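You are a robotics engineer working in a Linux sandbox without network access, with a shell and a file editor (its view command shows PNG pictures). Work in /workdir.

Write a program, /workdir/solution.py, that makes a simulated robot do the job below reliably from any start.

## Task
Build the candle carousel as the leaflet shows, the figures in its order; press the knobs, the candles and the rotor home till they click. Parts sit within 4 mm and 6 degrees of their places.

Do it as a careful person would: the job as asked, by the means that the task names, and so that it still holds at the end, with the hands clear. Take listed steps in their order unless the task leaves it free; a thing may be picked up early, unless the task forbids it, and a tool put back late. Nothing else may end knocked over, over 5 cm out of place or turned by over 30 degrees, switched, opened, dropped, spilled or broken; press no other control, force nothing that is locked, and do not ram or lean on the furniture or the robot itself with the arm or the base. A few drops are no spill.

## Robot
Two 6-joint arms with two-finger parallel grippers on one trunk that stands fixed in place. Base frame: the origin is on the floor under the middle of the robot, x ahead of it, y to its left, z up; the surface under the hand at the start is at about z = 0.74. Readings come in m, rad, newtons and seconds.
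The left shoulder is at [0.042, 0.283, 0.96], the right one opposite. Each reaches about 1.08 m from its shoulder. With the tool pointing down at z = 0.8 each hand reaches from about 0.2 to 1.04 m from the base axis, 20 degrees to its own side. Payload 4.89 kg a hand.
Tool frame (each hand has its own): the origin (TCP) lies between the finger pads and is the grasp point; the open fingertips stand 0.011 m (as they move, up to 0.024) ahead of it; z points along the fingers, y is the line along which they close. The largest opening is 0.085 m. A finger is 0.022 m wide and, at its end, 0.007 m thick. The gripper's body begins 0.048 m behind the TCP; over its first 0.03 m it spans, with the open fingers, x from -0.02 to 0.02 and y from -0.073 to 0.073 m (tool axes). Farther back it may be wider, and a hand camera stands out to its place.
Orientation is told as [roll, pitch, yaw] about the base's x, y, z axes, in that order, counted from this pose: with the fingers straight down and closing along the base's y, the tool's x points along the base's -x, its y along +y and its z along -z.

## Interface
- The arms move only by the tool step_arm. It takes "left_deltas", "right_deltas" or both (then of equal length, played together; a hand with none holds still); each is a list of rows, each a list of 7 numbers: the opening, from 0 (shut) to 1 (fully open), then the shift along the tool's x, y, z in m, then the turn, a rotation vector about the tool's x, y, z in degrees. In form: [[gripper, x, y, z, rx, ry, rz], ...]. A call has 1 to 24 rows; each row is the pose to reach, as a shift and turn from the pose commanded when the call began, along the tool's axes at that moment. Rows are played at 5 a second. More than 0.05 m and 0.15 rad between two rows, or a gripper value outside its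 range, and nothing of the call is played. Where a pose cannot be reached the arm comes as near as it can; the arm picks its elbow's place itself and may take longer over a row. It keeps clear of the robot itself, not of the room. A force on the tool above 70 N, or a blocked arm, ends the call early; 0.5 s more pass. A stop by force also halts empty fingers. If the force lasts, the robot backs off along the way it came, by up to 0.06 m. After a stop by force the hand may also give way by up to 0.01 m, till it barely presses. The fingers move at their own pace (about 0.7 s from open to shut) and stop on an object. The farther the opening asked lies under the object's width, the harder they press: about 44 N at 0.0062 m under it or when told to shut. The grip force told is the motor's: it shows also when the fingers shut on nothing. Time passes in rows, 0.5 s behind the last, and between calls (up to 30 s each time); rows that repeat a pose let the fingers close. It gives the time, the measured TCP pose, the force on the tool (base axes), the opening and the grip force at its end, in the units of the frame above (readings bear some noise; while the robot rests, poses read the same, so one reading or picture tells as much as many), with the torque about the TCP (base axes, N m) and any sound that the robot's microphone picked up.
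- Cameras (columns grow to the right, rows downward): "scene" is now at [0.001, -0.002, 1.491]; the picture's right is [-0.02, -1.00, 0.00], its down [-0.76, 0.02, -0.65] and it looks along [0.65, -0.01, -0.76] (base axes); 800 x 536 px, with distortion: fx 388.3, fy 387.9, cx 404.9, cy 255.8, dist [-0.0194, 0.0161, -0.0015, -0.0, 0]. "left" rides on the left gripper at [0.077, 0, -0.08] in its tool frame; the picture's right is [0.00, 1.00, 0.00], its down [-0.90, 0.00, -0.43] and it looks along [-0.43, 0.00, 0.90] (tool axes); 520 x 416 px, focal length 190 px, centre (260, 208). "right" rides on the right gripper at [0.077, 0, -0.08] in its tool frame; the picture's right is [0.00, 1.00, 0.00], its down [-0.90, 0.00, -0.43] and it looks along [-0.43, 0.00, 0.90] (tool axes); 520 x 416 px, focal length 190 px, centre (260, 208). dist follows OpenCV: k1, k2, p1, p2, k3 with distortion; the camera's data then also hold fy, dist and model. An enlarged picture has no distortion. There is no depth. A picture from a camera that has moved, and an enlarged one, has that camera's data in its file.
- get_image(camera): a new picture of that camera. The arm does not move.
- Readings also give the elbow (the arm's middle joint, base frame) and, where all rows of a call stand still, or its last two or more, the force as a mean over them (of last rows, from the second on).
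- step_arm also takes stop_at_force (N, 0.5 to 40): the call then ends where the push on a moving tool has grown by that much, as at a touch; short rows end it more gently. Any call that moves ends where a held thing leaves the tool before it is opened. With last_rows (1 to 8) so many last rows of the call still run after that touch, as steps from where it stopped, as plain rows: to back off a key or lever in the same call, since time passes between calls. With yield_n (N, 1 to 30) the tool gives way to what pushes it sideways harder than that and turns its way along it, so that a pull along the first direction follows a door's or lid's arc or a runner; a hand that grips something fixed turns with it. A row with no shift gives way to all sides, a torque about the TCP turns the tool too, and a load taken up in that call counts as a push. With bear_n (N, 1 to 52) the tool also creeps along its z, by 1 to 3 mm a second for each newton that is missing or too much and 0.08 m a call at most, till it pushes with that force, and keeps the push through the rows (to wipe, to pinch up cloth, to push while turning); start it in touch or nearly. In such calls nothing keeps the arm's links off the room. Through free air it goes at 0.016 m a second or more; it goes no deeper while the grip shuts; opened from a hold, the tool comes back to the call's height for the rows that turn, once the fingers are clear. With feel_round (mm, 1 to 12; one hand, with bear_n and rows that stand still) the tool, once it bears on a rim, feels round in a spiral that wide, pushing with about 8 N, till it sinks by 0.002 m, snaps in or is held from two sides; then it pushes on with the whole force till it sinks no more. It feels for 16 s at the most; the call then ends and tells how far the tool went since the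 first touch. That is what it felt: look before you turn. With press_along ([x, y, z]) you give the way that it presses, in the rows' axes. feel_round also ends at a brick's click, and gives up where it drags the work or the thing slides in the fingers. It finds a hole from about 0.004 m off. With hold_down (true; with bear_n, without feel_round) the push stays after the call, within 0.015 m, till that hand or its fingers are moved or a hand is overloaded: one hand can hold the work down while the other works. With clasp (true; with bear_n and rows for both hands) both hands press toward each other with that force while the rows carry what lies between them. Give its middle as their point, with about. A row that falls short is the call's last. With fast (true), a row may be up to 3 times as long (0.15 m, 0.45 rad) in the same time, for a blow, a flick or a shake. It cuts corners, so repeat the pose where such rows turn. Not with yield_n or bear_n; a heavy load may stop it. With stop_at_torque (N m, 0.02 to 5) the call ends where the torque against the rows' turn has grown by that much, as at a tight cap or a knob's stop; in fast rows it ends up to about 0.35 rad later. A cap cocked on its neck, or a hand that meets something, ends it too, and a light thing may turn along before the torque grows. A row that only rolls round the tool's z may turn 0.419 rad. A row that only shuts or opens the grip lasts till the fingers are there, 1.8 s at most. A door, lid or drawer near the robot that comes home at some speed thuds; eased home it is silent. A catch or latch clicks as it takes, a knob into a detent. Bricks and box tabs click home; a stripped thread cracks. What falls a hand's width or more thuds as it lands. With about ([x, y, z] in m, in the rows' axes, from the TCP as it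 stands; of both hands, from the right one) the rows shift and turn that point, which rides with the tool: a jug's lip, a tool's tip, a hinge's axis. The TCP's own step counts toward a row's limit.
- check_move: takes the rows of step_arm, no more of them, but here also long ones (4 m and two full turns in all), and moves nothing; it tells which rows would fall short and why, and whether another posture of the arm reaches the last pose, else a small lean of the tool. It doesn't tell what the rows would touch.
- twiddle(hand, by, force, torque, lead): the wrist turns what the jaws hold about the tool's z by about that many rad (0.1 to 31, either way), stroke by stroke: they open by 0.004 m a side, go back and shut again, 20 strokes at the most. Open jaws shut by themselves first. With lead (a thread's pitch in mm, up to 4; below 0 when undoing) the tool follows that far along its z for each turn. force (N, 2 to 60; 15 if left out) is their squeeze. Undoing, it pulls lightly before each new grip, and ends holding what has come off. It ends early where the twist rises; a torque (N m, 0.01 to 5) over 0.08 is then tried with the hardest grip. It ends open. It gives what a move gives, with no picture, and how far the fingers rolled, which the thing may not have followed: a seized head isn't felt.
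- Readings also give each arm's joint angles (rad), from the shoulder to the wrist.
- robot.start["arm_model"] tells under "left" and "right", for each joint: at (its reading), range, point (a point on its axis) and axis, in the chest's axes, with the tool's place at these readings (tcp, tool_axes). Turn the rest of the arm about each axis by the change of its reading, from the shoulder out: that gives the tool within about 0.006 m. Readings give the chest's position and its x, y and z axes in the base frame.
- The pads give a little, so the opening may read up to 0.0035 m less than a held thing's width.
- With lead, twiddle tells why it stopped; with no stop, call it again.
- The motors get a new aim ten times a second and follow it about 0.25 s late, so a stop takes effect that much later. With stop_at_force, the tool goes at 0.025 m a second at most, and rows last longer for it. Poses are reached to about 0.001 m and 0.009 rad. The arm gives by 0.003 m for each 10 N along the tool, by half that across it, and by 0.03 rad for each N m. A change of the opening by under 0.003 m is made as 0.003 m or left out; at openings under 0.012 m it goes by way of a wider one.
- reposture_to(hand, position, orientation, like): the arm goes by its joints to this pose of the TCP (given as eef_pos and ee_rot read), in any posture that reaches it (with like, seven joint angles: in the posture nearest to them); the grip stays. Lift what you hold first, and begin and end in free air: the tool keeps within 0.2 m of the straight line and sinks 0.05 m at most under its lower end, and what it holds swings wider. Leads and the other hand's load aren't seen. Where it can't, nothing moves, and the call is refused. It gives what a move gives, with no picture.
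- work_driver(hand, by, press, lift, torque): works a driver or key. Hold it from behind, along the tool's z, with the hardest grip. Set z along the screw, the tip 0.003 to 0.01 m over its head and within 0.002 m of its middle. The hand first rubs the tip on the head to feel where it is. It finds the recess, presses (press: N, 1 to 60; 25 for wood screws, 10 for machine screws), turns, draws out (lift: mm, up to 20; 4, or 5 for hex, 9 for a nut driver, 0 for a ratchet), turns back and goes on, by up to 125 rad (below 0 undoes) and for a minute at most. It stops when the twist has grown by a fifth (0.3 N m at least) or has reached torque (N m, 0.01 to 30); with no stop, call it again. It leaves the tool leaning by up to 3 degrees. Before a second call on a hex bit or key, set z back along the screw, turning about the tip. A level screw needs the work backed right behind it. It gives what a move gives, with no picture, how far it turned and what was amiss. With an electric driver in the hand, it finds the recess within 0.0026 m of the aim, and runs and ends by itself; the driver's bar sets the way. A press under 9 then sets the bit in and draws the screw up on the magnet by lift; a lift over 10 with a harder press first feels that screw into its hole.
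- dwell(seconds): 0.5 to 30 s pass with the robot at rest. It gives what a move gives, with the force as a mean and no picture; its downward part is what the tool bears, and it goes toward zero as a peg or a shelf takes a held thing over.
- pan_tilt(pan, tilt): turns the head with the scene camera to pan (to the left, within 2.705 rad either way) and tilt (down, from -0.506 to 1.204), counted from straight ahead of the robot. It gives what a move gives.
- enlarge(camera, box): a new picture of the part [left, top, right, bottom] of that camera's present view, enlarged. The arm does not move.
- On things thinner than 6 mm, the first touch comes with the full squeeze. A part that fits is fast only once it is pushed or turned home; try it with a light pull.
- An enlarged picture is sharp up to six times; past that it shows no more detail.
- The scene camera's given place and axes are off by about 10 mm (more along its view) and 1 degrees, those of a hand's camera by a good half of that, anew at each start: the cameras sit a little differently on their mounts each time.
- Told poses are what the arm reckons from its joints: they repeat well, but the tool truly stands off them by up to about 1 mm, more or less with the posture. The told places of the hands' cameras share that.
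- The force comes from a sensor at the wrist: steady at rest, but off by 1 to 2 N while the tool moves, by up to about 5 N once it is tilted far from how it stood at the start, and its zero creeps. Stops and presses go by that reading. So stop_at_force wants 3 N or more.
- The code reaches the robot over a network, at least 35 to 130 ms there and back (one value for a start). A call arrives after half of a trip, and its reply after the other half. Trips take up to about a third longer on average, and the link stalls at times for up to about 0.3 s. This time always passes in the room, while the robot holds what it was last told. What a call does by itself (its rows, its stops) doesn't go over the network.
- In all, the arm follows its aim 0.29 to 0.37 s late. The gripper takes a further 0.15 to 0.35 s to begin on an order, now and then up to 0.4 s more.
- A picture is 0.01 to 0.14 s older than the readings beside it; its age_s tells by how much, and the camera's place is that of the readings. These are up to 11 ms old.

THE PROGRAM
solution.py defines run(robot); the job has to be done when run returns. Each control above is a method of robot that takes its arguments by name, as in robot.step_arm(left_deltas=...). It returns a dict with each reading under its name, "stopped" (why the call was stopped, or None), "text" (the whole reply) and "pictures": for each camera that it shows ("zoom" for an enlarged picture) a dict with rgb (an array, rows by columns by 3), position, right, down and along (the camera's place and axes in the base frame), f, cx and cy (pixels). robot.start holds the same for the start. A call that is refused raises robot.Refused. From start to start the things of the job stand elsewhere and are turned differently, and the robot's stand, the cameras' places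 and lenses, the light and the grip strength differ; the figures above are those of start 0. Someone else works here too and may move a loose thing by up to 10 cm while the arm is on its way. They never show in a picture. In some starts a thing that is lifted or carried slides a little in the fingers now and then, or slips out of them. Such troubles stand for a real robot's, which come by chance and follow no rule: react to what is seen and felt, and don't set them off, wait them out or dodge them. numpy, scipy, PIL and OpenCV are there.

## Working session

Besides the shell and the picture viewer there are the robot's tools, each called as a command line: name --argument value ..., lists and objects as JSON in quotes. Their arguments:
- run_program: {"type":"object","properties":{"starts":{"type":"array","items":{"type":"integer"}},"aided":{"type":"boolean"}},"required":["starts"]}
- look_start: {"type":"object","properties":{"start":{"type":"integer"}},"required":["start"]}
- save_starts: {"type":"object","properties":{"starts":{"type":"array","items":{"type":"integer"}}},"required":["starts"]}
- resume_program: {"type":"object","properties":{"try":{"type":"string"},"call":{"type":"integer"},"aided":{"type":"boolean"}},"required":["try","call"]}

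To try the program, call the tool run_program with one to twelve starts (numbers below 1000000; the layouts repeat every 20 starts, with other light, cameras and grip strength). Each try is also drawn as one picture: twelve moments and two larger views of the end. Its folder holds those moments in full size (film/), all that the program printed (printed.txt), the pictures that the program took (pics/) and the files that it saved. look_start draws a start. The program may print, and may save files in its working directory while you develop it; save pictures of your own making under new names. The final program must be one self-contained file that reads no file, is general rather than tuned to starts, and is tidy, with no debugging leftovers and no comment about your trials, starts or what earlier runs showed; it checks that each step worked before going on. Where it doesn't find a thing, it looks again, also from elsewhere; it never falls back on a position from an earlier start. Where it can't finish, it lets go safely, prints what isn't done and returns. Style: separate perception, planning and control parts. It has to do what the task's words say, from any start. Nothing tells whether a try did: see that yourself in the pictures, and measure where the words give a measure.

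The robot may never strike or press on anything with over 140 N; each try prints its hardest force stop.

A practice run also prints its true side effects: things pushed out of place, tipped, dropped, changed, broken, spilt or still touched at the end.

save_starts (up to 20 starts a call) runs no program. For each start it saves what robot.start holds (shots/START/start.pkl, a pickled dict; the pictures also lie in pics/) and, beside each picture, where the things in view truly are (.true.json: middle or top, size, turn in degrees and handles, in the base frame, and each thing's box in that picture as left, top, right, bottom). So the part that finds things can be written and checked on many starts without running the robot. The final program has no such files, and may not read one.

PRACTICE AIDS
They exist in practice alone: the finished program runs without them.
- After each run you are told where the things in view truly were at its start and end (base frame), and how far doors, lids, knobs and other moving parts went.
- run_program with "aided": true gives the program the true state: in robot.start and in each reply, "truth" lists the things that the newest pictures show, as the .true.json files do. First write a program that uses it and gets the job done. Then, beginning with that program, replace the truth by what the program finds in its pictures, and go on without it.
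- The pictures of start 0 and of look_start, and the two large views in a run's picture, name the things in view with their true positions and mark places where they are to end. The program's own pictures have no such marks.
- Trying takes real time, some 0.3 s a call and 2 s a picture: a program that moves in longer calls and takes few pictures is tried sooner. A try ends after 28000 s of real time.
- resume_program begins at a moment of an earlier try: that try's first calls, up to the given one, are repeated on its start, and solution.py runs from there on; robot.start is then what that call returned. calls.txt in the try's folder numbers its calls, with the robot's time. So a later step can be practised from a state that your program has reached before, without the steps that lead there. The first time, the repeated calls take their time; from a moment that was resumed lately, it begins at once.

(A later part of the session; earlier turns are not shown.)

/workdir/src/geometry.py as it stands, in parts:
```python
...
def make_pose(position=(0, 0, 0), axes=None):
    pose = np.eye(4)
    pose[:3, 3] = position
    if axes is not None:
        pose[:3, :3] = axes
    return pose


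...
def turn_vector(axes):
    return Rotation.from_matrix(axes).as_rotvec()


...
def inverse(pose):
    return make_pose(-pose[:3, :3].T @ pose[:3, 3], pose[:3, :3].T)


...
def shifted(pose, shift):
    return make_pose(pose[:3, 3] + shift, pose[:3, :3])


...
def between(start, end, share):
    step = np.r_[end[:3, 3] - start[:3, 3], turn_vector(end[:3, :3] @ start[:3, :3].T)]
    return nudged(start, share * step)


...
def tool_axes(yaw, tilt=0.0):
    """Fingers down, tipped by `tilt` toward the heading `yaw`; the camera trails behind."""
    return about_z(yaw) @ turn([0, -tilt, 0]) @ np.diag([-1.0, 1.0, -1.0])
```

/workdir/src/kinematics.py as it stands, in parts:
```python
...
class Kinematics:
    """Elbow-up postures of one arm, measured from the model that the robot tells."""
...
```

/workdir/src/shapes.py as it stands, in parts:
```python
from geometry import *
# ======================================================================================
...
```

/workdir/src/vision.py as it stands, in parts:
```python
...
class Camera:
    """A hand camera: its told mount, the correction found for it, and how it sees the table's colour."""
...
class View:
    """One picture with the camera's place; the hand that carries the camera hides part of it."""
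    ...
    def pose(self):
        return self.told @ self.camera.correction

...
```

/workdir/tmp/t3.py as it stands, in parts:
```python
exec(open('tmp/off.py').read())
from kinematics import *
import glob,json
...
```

```bash
cd /workdir; cat > src/arm.py <<'EOF'
from kinematics import *
# ======================================================================================
# Control, part 1: one arm.
# ======================================================================================

FULL_OPENING = 0.085
ROWS_PER_CALL = 24


def rows_along(corners, stride, swing=0.13):
    """Poses from the first corner through the others, at most `stride` m and `swing` rad apart."""
    poses = []
    for start, end in zip(corners, corners[1:]):
        step = inverse(start) @ end
        count = int(max(np.linalg.norm(step[:3, 3]) / stride, np.linalg.norm(turn_vector(step[:3, :3])) / swing)) + 1
        poses += [between(start, end, (k + 1) / count) for k in range(count)]
    return poses


class Arm:
    """Plays paths, keeps track of the commanded pose (`aim`) and takes pictures."""

    def __init__(self, robot, name):
        self.robot, self.name = robot, name
        self.read(robot.start)
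        self.aim, self.opening = self.pose, FULL_OPENING
        self.kinematics = Kinematics(robot.start["arm_model"][name], np.array(robot.start["chest position"]))
        self.camera = Camera(robot.start["pictures"][name], self.pose)
        self.load = None
        self.clicks = 0

    def read(self, reply):
        axes = Rotation.from_euler("xyz", reply[f"{self.name}_ee_rot"]).as_matrix() @ tool_axes(0)
        self.pose = make_pose(reply[f"{self.name}_eef_pos"], axes)
        self.force = np.array(reply[f"{self.name}_wrist_force"])
        self.width = reply[f"{self.name}_width"]

    def deltas(self, poses):
        steps = [inverse(self.aim) @ pose for pose in poses]
        rows = [[self.opening / FULL_OPENING, *step[:3, 3], *turn_vector(step[:3, :3]) / DEG] for step in steps]
        return {f"{self.name}_deltas": np.array(rows).tolist()}

    def play(self, poses, **options):
        """Plays one row for each pose; tells whether all of them ran."""
        for first in range(0, len(poses), ROWS_PER_CALL):
            chunk = poses[first:first + ROWS_PER_CALL]
            reply = self.robot.step_arm(**self.deltas(chunk), **options)
            self.read(reply)
            if reply["stopped"]:
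                self.aim = self.pose
                return False
            self.aim = chunk[-1]
        return True

    def move(self, *corners, stride=0.04):
        """Moves through free air and comes to rest."""
        arrived = self.play(rows_along([self.aim, *corners], stride) + [corners[-1]] * 2)
        miss = np.linalg.norm((self.pose - self.aim)[:3, 3])
        self.aim = between(self.aim, self.pose, 0.25 if miss < 2 * MM else 1.0)
        return arrived and miss < 5 * MM

    def view(self, box=None):
        reply = (self.robot.get_image(camera=self.name) if box is None
                 else self.robot.enlarge(camera=self.name, box=box))
        return View(next(iter(reply["pictures"].values())), self.camera, self.width)
EOF
cat > build.py <<'EOF'
"""python build.py [extra files...]: joins src/*.py (and dev files) into solution.py"""
import sys,re,os
ORDER=['geometry','shapes','parts','vision','search','kinematics','planner','arm','skills','job']
out=[]
for f in [f'src/{m}.py' for m in ORDER]+sys.argv[1:]:
    if not os.path.exists(f): continue
    t=open(f).read()
    t=re.sub(r'^from (%s) import \*\n'%'|'.join(ORDER),'',t,flags=re.M)
    out.append(t.strip('\n')+'\n')
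open('solution.py','w').write('\n\n'.join(out))
print(sum(o.count('\n') for o in out),'lines')
EOF
cat > tmp/e_survey.py <<'EOF'
import pickle
def run(robot):
    arms=[Arm(robot,'left'),Arm(robot,'right')]
    log=[]
    P=[(.47,.36,-20,0),(.76,.36,5,10),(.80,.08,30,12),(.62,.15,75,0),(.50,.05,15,0)]
    def park(a): a.move(make_pose([.35,a.kinematics.side*.55,1.2],tool_axes(0)))
    for a in arms: a.move(shifted(a.aim,UP*(1.15-a.aim[2,3])))
    park(arms[0])
    for a in arms[::-1]:
        s=a.kinematics.side
        for x,y,yaw,tilt in P:
            ok=a.move(make_pose([x,s*y,1.15],tool_axes(s*yaw*DEG,tilt*DEG)))
            if not ok: print('short',a.name,x,y)
            for box in ([20,0,307,230],[213,0,500,230]):
                c=next(iter(robot.enlarge(camera=a.name,box=box)['pictures'].values()))
                log.append(dict(c,hand=a.name,tag='tile',w=a.width,p=a.pose[:3,3],R=a.pose[:3,:3]))
        if s<0: park(a)
    pickle.dump(log,open('log.pkl','wb'))
EOF
python build.py tmp/e_survey.py
```

```text
766 lines
```

run_program --starts '[0,1,2,3,4,5,6,7,8,9]'

```text
start 0: the program ran to its end; ended at 39 s after 34 calls; force stops 0; side effects: none; picture: runs/009_start0/film.png
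truly, at the start (base frame, m): carousel base middle [0.595, 0.048, 0.756], turned -180.0 degrees; spindle bearing middle [0.435, -0.036, 0.749], turned -100.0 degrees; carousel spindle middle [0.751, -0.215, 0.832], turned 96.0 degrees; carousel turntable middle [0.536, 0.242, 0.752], turned 62.0 degrees; wooden fir middle [0.525, -0.183, 0.766], turned -50.0 degrees; wooden snowman middle [0.454, -0.135, 0.763], turned 124.0 degrees; wooden gnome middle [0.405, -0.149, 0.766], turned 91.0 degrees; carousel post middle [0.744, -0.147, 0.819], turned 96.0 degrees; carousel post middle [0.758, -0.284, 0.819], turned 96.0 degrees; carousel crossbar middle [0.755, 0.056, 0.745], turned -93.0 degrees; post knob middle [0.434, -0.268, 0.749], turned -110.0 degrees; post knob middle [0.415, -0.074, 0.749], turned 171.0 degrees; carousel rotor middle [0.709, 0.251, 0.761], turned 86.0 degrees; carousel candle middle [0.692, -0.152, 0.778], turned 96.0 degrees; carousel candle middle [0.697, -0.198, 0.778], turned 96.0 degrees; carousel candle middle [0.701, -0.243, 0.778], turned 96.0 degrees
truly, at the end (base frame, m): carousel base middle [0.595, 0.048, 0.756], turned -180.0 degrees; spindle bearing middle [0.435, -0.036, 0.749], turned -100.0 degrees; carousel spindle middle [0.751, -0.215, 0.832], turned 96.0 degrees; carousel turntable middle [0.536, 0.242, 0.752], turned 62.0 degrees; wooden fir middle [0.525, -0.183, 0.766], turned -50.0 degrees; wooden snowman middle [0.454, -0.135, 0.763], turned 124.0 degrees; wooden gnome middle [0.405, -0.149, 0.766], turned 91.0 degrees; carousel post middle [0.744, -0.147, 0.819], turned 96.0 degrees; carousel post middle [0.758, -0.284, 0.819], turned 96.0 degrees; carousel crossbar middle [0.755, 0.056, 0.745], turned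 -93.0 degrees; post knob middle [0.434, -0.268, 0.749], turned -110.0 degrees; post knob middle [0.415, -0.074, 0.749], turned 171.0 degrees; carousel rotor middle [0.709, 0.251, 0.761], turned 86.0 degrees; carousel candle middle [0.692, -0.152, 0.778], turned 96.0 degrees; carousel candle middle [0.697, -0.198, 0.778], turned 96.0 degrees; carousel candle middle [0.701, -0.243, 0.778], turned 96.0 degrees

start 1: the program ran to its end; ended at 37 s after 34 calls; force stops 0; side effects: none; picture: runs/009_start1/film.png
truly, at the start (base frame, m): carousel base middle [0.423, 0.051, 0.756], turned 122.0 degrees; spindle bearing middle [0.652, -0.296, 0.749], turned -140.0 degrees; carousel spindle middle [0.672, -0.148, 0.832], turned 92.0 degrees; carousel turntable middle [0.489, 0.288, 0.752], turned -157.0 degrees; wooden fir middle [0.409, -0.14, 0.766], turned -166.0 degrees; wooden snowman middle [0.55, -0.278, 0.763], turned 140.0 degrees; wooden gnome middle [0.546, -0.177, 0.766], turned 55.0 degrees; carousel post middle [0.669, -0.079, 0.819], turned 92.0 degrees; carousel post middle [0.675, -0.217, 0.819], turned 92.0 degrees; carousel crossbar middle [0.684, 0.107, 0.745], turned -109.0 degrees; post knob middle [0.867, -0.204, 0.749], turned 33.0 degrees; post knob middle [0.776, -0.166, 0.749], turned 1.0 degrees; carousel rotor middle [0.672, 0.306, 0.761], turned 101.0 degrees; carousel candle middle [0.617, -0.081, 0.778], turned 92.0 degrees; carousel candle middle [0.619, -0.127, 0.778], turned 92.0 degrees; carousel candle middle [0.621, -0.173, 0.778], turned 92.0 degrees
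truly, at the end (base frame, m): carousel base middle [0.423, 0.051, 0.756], turned 122.0 degrees; spindle bearing middle [0.652, -0.296, 0.749], turned -140.0 degrees; carousel spindle middle [0.672, -0.148, 0.832], turned 92.0 degrees; carousel turntable middle [0.489, 0.288, 0.752], turned -157.0 degrees; wooden fir middle [0.409, -0.14, 0.766], turned -166.0 degrees; wooden snowman middle [0.55, -0.278, 0.763], turned 140.0 degrees; wooden gnome middle [0.546, -0.177, 0.766], turned 55.0 degrees; carousel post middle [0.669, -0.079, 0.819], turned 92.0 degrees; carousel post middle [0.675, -0.217, 0.819], turned 92.0 degrees; carousel crossbar middle [0.684, 0.107, 0.745], turned -109.0 degrees; post knob middle [0.867, -0.204, 0.749], turned 33.0 degrees; post knob middle [0.776, -0.166, 0.749], turned 1.0 degrees; carousel rotor middle [0.672, 0.306, 0.761], turned 101.0 degrees; carousel candle middle [0.617, -0.081, 0.778], turned 92.0 degrees; carousel candle middle [0.619, -0.127, 0.778], turned 92.0 degrees; carousel candle middle [0.621, -0.173, 0.778], turned 92.0 degrees

start 2: the program ran to its end; ended at 38 s after 34 calls; force stops 0; side effects: none; picture: runs/009_start2/film.png
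truly, at the start (base frame, m): carousel base middle [0.541, 0.015, 0.756], turned 67.0 degrees; spindle bearing middle [0.667, -0.163, 0.749], turned -150.0 degrees; carousel spindle middle [0.859, -0.254, 0.832], turned 79.0 degrees; carousel turntable middle [0.643, 0.259, 0.752], turned -70.0 degrees; wooden fir middle [0.711, -0.289, 0.766], turned 105.0 degrees; wooden snowman middle [0.928, -0.392, 0.763], turned -1.0 degrees; wooden gnome middle [0.744, -0.032, 0.766], turned -31.0 degrees; carousel post middle [0.872, -0.186, 0.819], turned 79.0 degrees; carousel post middle [0.846, -0.321, 0.819], turned 79.0 degrees; carousel crossbar middle [0.804, 0.07, 0.745], turned -179.0 degrees; post knob middle [0.589, -0.397, 0.749], turned -7.0 degrees; post knob middle [0.718, 0.013, 0.749], turned -92.0 degrees; carousel rotor middle [0.81, 0.181, 0.761], turned 86.0 degrees; carousel candle middle [0.821, -0.176, 0.778], turned 79.0 degrees; carousel candle middle [0.812, -0.221, 0.778], turned 79.0 degrees; carousel candle middle [0.803, -0.266, 0.778], turned 79.0 degrees
truly, at the end (base frame, m): carousel base middle [0.541, 0.015, 0.756], turned 67.0 degrees; spindle bearing middle [0.667, -0.163, 0.749], turned -150.0 degrees; carousel spindle middle [0.859, -0.254, 0.832], turned 79.0 degrees; carousel turntable middle [0.643, 0.259, 0.752], turned -70.0 degrees; wooden fir middle [0.711, -0.289, 0.766], turned 105.0 degrees; wooden snowman middle [0.928, -0.392, 0.763], turned -1.0 degrees; wooden gnome middle [0.744, -0.032, 0.766], turned -31.0 degrees; carousel post middle [0.872, -0.186, 0.819], turned 79.0 degrees; carousel post middle [0.846, -0.321, 0.819], turned 79.0 degrees; carousel crossbar middle [0.804, 0.07, 0.745], turned -179.0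 degrees; post knob middle [0.589, -0.397, 0.749], turned -7.0 degrees; post knob middle [0.718, 0.013, 0.749], turned -92.0 degrees; carousel rotor middle [0.81, 0.181, 0.761], turned 86.0 degrees; carousel candle middle [0.821, -0.176, 0.778], turned 79.0 degrees; carousel candle middle [0.812, -0.221, 0.778], turned 79.0 degrees; carousel candle middle [0.803, -0.266, 0.778], turned 79.0 degrees

start 3: the program ran to its end; ended at 38 s after 34 calls; force stops 0; side effects: none; picture: runs/009_start3/film.png
truly, at the start (base frame, m): carousel base middle [0.663, 0.089, 0.756], turned -82.0 degrees; spindle bearing middle [0.712, -0.075, 0.749], turned -16.0 degrees; carousel spindle middle [0.805, -0.198, 0.832], turned 86.0 degrees; carousel turntable middle [0.53, 0.305, 0.752], turned 31.0 degrees; wooden fir middle [0.59, -0.071, 0.766], turned -151.0 degrees; wooden snowman middle [0.471, -0.254, 0.763], turned 102.0 degrees; wooden gnome middle [0.514, -0.155, 0.766], turned 13.0 degrees; carousel post middle [0.81, -0.129, 0.819], turned 86.0 degrees; carousel post middle [0.801, -0.267, 0.819], turned 86.0 degrees; carousel crossbar middle [0.818, 0.077, 0.745], turned 82.0 degrees; post knob middle [0.485, 0.117, 0.749], turned 124.0 degrees; post knob middle [0.516, -0.02, 0.749], turned -144.0 degrees; carousel rotor middle [0.713, 0.322, 0.761], turned 0.0 degrees; carousel candle middle [0.758, -0.126, 0.778], turned 86.0 degrees; carousel candle middle [0.755, -0.172, 0.778], turned 86.0 degrees; carousel candle middle [0.752, -0.217, 0.778], turned 86.0 degrees
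truly, at the end (base frame, m): carousel base middle [0.663, 0.089, 0.756], turned -82.0 degrees; spindle bearing middle [0.712, -0.075, 0.749], turned -16.0 degrees; carousel spindle middle [0.805, -0.198, 0.832], turned 86.0 degrees; carousel turntable middle [0.53, 0.305, 0.752], turned 31.0 degrees; wooden fir middle [0.59, -0.071, 0.766], turned -151.0 degrees; wooden snowman middle [0.471, -0.254, 0.763], turned 102.0 degrees; wooden gnome middle [0.514, -0.155, 0.766], turned 13.0 degrees; carousel post middle [0.81, -0.129, 0.819], turned 86.0 degrees; carousel post middle [0.801, -0.267, 0.819], turned 86.0 degrees; carousel crossbar middle [0.818, 0.077, 0.745], turned 82.0 degrees; post knob middle [0.485, 0.117, 0.749], turned 124.0 degrees; post knob middle [0.516, -0.02, 0.749], turned -144.0 degrees; carousel rotor middle [0.713, 0.322, 0.761], turned 0.0 degrees; carousel candle middle [0.758, -0.126, 0.778], turned 86.0 degrees; carousel candle middle [0.755, -0.172, 0.778], turned 86.0 degrees; carousel candle middle [0.752, -0.217, 0.778], turned 86.0 degrees

start 4: the program ran to its end; ended at 39 s after 34 calls; force stops 0; side effects: none; picture: runs/009_start4/film.png
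truly, at the start (base frame, m): carousel base middle [0.655, -0.077, 0.756], turned -94.0 degrees; spindle bearing middle [0.513, -0.128, 0.749], turned 14.0 degrees; carousel spindle middle [0.765, -0.332, 0.832], turned 85.0 degrees; carousel turntable middle [0.493, 0.121, 0.752], turned -9.0 degrees; wooden fir middle [0.511, -0.228, 0.766], turned -36.0 degrees; wooden snowman middle [0.569, -0.277, 0.763], turned 27.0 degrees; wooden gnome middle [0.97, -0.354, 0.766], turned 53.0 degrees; carousel post middle [0.772, -0.263, 0.819], turned 85.0 degrees; carousel post middle [0.759, -0.4, 0.819], turned 85.0 degrees; carousel crossbar middle [0.827, -0.108, 0.745], turned 83.0 degrees; post knob middle [0.593, -0.227, 0.749], turned 106.0 degrees; post knob middle [0.429, -0.334, 0.749], turned -5.0 degrees; carousel rotor middle [0.729, 0.204, 0.761], turned 83.0 degrees; carousel candle middle [0.72, -0.258, 0.778], turned 85.0 degrees; carousel candle middle [0.716, -0.304, 0.778], turned 85.0 degrees; carousel candle middle [0.711, -0.35, 0.778], turned 85.0 degrees
truly, at the end (base frame, m): carousel base middle [0.655, -0.077, 0.756], turned -94.0 degrees; spindle bearing middle [0.513, -0.128, 0.749], turned 14.0 degrees; carousel spindle middle [0.765, -0.332, 0.832], turned 85.0 degrees; carousel turntable middle [0.493, 0.121, 0.752], turned -9.0 degrees; wooden fir middle [0.511, -0.228, 0.766], turned -36.0 degrees; wooden snowman middle [0.569, -0.277, 0.763], turned 27.0 degrees; wooden gnome middle [0.97, -0.354, 0.766], turned 53.0 degrees; carousel post middle [0.772, -0.263, 0.819], turned 85.0 degrees; carousel post middle [0.759, -0.4, 0.819], turned 85.0 degrees; carousel crossbar middle [0.827, -0.108, 0.745], turned 83.0 degrees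; post knob middle [0.593, -0.227, 0.749], turned 106.0 degrees; post knob middle [0.429, -0.334, 0.749], turned -5.0 degrees; carousel rotor middle [0.729, 0.204, 0.761], turned 83.0 degrees; carousel candle middle [0.72, -0.258, 0.778], turned 85.0 degrees; carousel candle middle [0.716, -0.304, 0.778], turned 85.0 degrees; carousel candle middle [0.711, -0.35, 0.778], turned 85.0 degrees

start 5: the program ran to its end; ended at 38 s after 34 calls; force stops 0; side effects: none; picture: runs/009_start5/film.png
truly, at the start (base frame, m): carousel base middle [0.622, -0.033, 0.756], turned -90.0 degrees; spindle bearing middle [0.531, -0.299, 0.749], turned 68.0 degrees; carousel spindle middle [0.733, -0.282, 0.832], turned 101.0 degrees; carousel turntable middle [0.424, 0.144, 0.752], turned 1.0 degrees; wooden fir middle [0.421, -0.02, 0.766], turned -168.0 degrees; wooden snowman middle [0.545, -0.219, 0.763], turned 104.0 degrees; wooden gnome middle [0.498, -0.367, 0.766], turned -91.0 degrees; carousel post middle [0.72, -0.214, 0.819], turned 101.0 degrees; carousel post middle [0.747, -0.35, 0.819], turned 101.0 degrees; carousel crossbar middle [0.765, -0.03, 0.745], turned -90.0 degrees; post knob middle [0.81, -0.332, 0.749], turned 113.0 degrees; post knob middle [0.443, -0.139, 0.749], turned 138.0 degrees; carousel rotor middle [0.683, 0.225, 0.761], turned 171.0 degrees; carousel candle middle [0.669, -0.224, 0.778], turned 101.0 degrees; carousel candle middle [0.678, -0.27, 0.778], turned 101.0 degrees; carousel candle middle [0.687, -0.315, 0.778], turned 101.0 degrees
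truly, at the end (base frame, m): carousel base middle [0.622, -0.033, 0.756], turned -90.0 degrees; spindle bearing middle [0.531, -0.299, 0.749], turned 68.0 degrees; carousel spindle middle [0.733, -0.282, 0.832], turned 101.0 degrees; carousel turntable middle [0.424, 0.144, 0.752], turned 1.0 degrees; wooden fir middle [0.421, -0.02, 0.766], turned -168.0 degrees; wooden snowman middle [0.545, -0.219, 0.763], turned 104.0 degrees; wooden gnome middle [0.498, -0.367, 0.766], turned -91.0 degrees; carousel post middle [0.72, -0.214, 0.819], turned 101.0 degrees; carousel post middle [0.747, -0.35, 0.819], turned 101.0 degrees; carousel crossbar middle [0.765, -0.03, 0.745], turned -90.0 degrees; post knob middle [0.81, -0.332, 0.749], turned 113.0 degrees; post knob middle [0.443, -0.139, 0.749], turned 138.0 degrees; carousel rotor middle [0.683, 0.225, 0.761], turned 171.0 degrees; carousel candle middle [0.669, -0.224, 0.778], turned 101.0 degrees; carousel candle middle [0.678, -0.27, 0.778], turned 101.0 degrees; carousel candle middle [0.687, -0.315, 0.778], turned 101.0 degrees

start 6: the program ran to its end; ended at 37 s after 34 calls; force stops 0; side effects: none; picture: runs/009_start6/film.png
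truly, at the start (base frame, m): carousel base middle [0.495, -0.097, 0.756], turned 1.0 degrees; spindle bearing middle [0.674, -0.152, 0.749], turned -130.0 degrees; carousel spindle middle [0.774, -0.296, 0.832], turned 96.0 degrees; carousel turntable middle [0.52, 0.137, 0.752], turned -52.0 degrees; wooden fir middle [0.635, -0.205, 0.766], turned 148.0 degrees; wooden snowman middle [0.853, -0.379, 0.763], turned 61.0 degrees; wooden gnome middle [0.931, -0.341, 0.766], turned -23.0 degrees; carousel post middle [0.766, -0.227, 0.819], turned 96.0 degrees; carousel post middle [0.781, -0.365, 0.819], turned 96.0 degrees; carousel crossbar middle [0.715, -0.054, 0.745], turned 5.0 degrees; post knob middle [0.626, -0.304, 0.749], turned 21.0 degrees; post knob middle [0.717, -0.165, 0.749], turned 109.0 degrees; carousel rotor middle [0.759, 0.093, 0.761], turned 90.0 degrees; carousel candle middle [0.715, -0.233, 0.778], turned 96.0 degrees; carousel candle middle [0.72, -0.279, 0.778], turned 96.0 degrees; carousel candle middle [0.725, -0.324, 0.778], turned 96.0 degrees
truly, at the end (base frame, m): carousel base middle [0.495, -0.097, 0.756], turned 1.0 degrees; spindle bearing middle [0.674, -0.152, 0.749], turned -130.0 degrees; carousel spindle middle [0.774, -0.296, 0.832], turned 96.0 degrees; carousel turntable middle [0.52, 0.137, 0.752], turned -52.0 degrees; wooden fir middle [0.635, -0.205, 0.766], turned 148.0 degrees; wooden snowman middle [0.853, -0.379, 0.763], turned 61.0 degrees; wooden gnome middle [0.931, -0.341, 0.766], turned -23.0 degrees; carousel post middle [0.766, -0.227, 0.819], turned 96.0 degrees; carousel post middle [0.781, -0.365, 0.819], turned 96.0 degrees; carousel crossbar middle [0.715, -0.054, 0.745], turned 5.0 degrees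; post knob middle [0.626, -0.304, 0.749], turned 21.0 degrees; post knob middle [0.717, -0.165, 0.749], turned 109.0 degrees; carousel rotor middle [0.759, 0.093, 0.761], turned 90.0 degrees; carousel candle middle [0.715, -0.233, 0.778], turned 96.0 degrees; carousel candle middle [0.72, -0.279, 0.778], turned 96.0 degrees; carousel candle middle [0.725, -0.324, 0.778], turned 96.0 degrees

start 7: the program ran to its end; ended at 38 s after 34 calls; force stops 0; side effects: none; picture: runs/009_start7/film.png
truly, at the start (base frame, m): carousel base middle [0.518, -0.02, 0.756], turned -1.0 degrees; spindle bearing middle [0.597, -0.309, 0.749], turned 121.0 degrees; carousel spindle middle [0.757, -0.238, 0.832], turned 94.0 degrees; carousel turntable middle [0.54, 0.168, 0.752], turned -73.0 degrees; wooden fir middle [0.866, -0.394, 0.766], turned 148.0 degrees; wooden snowman middle [0.634, -0.17, 0.763], turned 145.0 degrees; wooden gnome middle [0.62, -0.359, 0.766], turned -85.0 degrees; carousel post middle [0.752, -0.17, 0.819], turned 94.0 degrees; carousel post middle [0.762, -0.307, 0.819], turned 94.0 degrees; carousel crossbar middle [0.726, -0.062, 0.745], turned 18.0 degrees; post knob middle [0.66, 0.028, 0.749], turned 78.0 degrees; post knob middle [0.621, -0.255, 0.749], turned -63.0 degrees; carousel rotor middle [0.725, 0.227, 0.761], turned 108.0 degrees; carousel candle middle [0.701, -0.173, 0.778], turned 94.0 degrees; carousel candle middle [0.704, -0.219, 0.778], turned 94.0 degrees; carousel candle middle [0.707, -0.265, 0.778], turned 94.0 degrees
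truly, at the end (base frame, m): carousel base middle [0.518, -0.02, 0.756], turned -1.0 degrees; spindle bearing middle [0.597, -0.309, 0.749], turned 121.0 degrees; carousel spindle middle [0.757, -0.238, 0.832], turned 94.0 degrees; carousel turntable middle [0.54, 0.168, 0.752], turned -73.0 degrees; wooden fir middle [0.866, -0.394, 0.766], turned 148.0 degrees; wooden snowman middle [0.634, -0.17, 0.763], turned 145.0 degrees; wooden gnome middle [0.62, -0.359, 0.766], turned -85.0 degrees; carousel post middle [0.752, -0.17, 0.819], turned 94.0 degrees; carousel post middle [0.762, -0.307, 0.819], turned 94.0 degrees; carousel crossbar middle [0.726, -0.062, 0.745], turned 18.0 degrees; post knob middle [0.66, 0.028, 0.749], turned 78.0 degrees; post knob middle [0.621, -0.255, 0.749], turned -63.0 degrees; carousel rotor middle [0.725, 0.227, 0.761], turned 108.0 degrees; carousel candle middle [0.701, -0.173, 0.778], turned 94.0 degrees; carousel candle middle [0.704, -0.219, 0.778], turned 94.0 degrees; carousel candle middle [0.707, -0.265, 0.778], turned 94.0 degrees

start 8: the program ran to its end; ended at 40 s after 34 calls; force stops 0; side effects: none; picture: runs/009_start8/film.png
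truly, at the start (base frame, m): carousel base middle [0.585, -0.07, 0.756], turned 90.0 degrees; spindle bearing middle [0.683, 0.102, 0.749], turned 135.0 degrees; carousel spindle middle [0.465, 0.17, 0.832], turned -88.0 degrees; carousel turntable middle [0.848, -0.163, 0.752], turned -61.0 degrees; wooden fir middle [0.589, 0.249, 0.766], turned 102.0 degrees; wooden snowman middle [0.711, 0.178, 0.763], turned -55.0 degrees; wooden gnome middle [0.355, 0.226, 0.766], turned 54.0 degrees; carousel post middle [0.468, 0.101, 0.819], turned -88.0 degrees; carousel post middle [0.462, 0.239, 0.819], turned -88.0 degrees; carousel crossbar middle [0.436, -0.029, 0.745], turned 101.0 degrees; post knob middle [0.74, -0.14, 0.749], turned -142.0 degrees; post knob middle [0.796, -0.02, 0.749], turned -124.0 degrees; carousel rotor middle [0.601, -0.298, 0.761], turned 179.0 degrees; carousel candle middle [0.52, 0.103, 0.778], turned -88.0 degrees; carousel candle middle [0.518, 0.149, 0.778], turned -88.0 degrees; carousel candle middle [0.516, 0.195, 0.778], turned -88.0 degrees
truly, at the end (base frame, m): carousel base middle [0.585, -0.07, 0.756], turned 90.0 degrees; spindle bearing middle [0.683, 0.102, 0.749], turned 135.0 degrees; carousel spindle middle [0.465, 0.17, 0.832], turned -88.0 degrees; carousel turntable middle [0.848, -0.163, 0.752], turned -61.0 degrees; wooden fir middle [0.589, 0.249, 0.766], turned 102.0 degrees; wooden snowman middle [0.711, 0.178, 0.763], turned -55.0 degrees; wooden gnome middle [0.355, 0.226, 0.766], turned 54.0 degrees; carousel post middle [0.468, 0.101, 0.819], turned -88.0 degrees; carousel post middle [0.462, 0.239, 0.819], turned -88.0 degrees; carousel crossbar middle [0.436, -0.029, 0.745], turned 101.0 degrees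; post knob middle [0.74, -0.14, 0.749], turned -142.0 degrees; post knob middle [0.796, -0.02, 0.749], turned -124.0 degrees; carousel rotor middle [0.601, -0.298, 0.761], turned 179.0 degrees; carousel candle middle [0.52, 0.103, 0.778], turned -88.0 degrees; carousel candle middle [0.518, 0.149, 0.778], turned -88.0 degrees; carousel candle middle [0.516, 0.195, 0.778], turned -88.0 degrees

start 9: the program ran to its end; ended at 40 s after 34 calls; force stops 0; side effects: none; picture: runs/009_start9/film.png
truly, at the start (base frame, m): carousel base middle [0.669, 0.036, 0.756], turned -94.0 degrees; spindle bearing middle [0.663, -0.143, 0.749], turned -178.0 degrees; carousel spindle middle [0.79, -0.235, 0.832], turned 89.0 degrees; carousel turntable middle [0.61, 0.234, 0.752], turned -113.0 degrees; wooden fir middle [0.861, -0.381, 0.766], turned 135.0 degrees; wooden snowman middle [0.614, -0.143, 0.763], turned -136.0 degrees; wooden gnome middle [0.604, -0.258, 0.766], turned -84.0 degrees; carousel post middle [0.791, -0.166, 0.819], turned 89.0 degrees; carousel post middle [0.788, -0.304, 0.819], turned 89.0 degrees; carousel crossbar middle [0.83, -0.036, 0.745], turned -85.0 degrees; post knob middle [0.582, -0.193, 0.749], turned -41.0 degrees; post knob middle [0.521, 0.034, 0.749], turned 154.0 degrees; carousel rotor middle [0.78, 0.235, 0.761], turned 90.0 degrees; carousel candle middle [0.739, -0.164, 0.778], turned 89.0 degrees; carousel candle middle [0.738, -0.21, 0.778], turned 89.0 degrees; carousel candle middle [0.737, -0.256, 0.778], turned 89.0 degrees
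truly, at the end (base frame, m): carousel base middle [0.669, 0.036, 0.756], turned -94.0 degrees; spindle bearing middle [0.663, -0.143, 0.749], turned -178.0 degrees; carousel spindle middle [0.79, -0.235, 0.832], turned 89.0 degrees; carousel turntable middle [0.61, 0.234, 0.752], turned -113.0 degrees; wooden fir middle [0.861, -0.381, 0.766], turned 135.0 degrees; wooden snowman middle [0.614, -0.143, 0.763], turned -136.0 degrees; wooden gnome middle [0.604, -0.258, 0.766], turned -84.0 degrees; carousel post middle [0.791, -0.166, 0.819], turned 89.0 degrees; carousel post middle [0.788, -0.304, 0.819], turned 89.0 degrees; carousel crossbar middle [0.83, -0.036, 0.745], turned -85.0 degrees; post knob middle [0.582, -0.193, 0.749], turned -41.0 degrees; post knob middle [0.521, 0.034, 0.749], turned 154.0 degrees; carousel rotor middle [0.78, 0.235, 0.761], turned 90.0 degrees; carousel candle middle [0.739, -0.164, 0.778], turned 89.0 degrees; carousel candle middle [0.738, -0.21, 0.778], turned 89.0 degrees; carousel candle middle [0.737, -0.256, 0.778], turned 89.0 degrees
```

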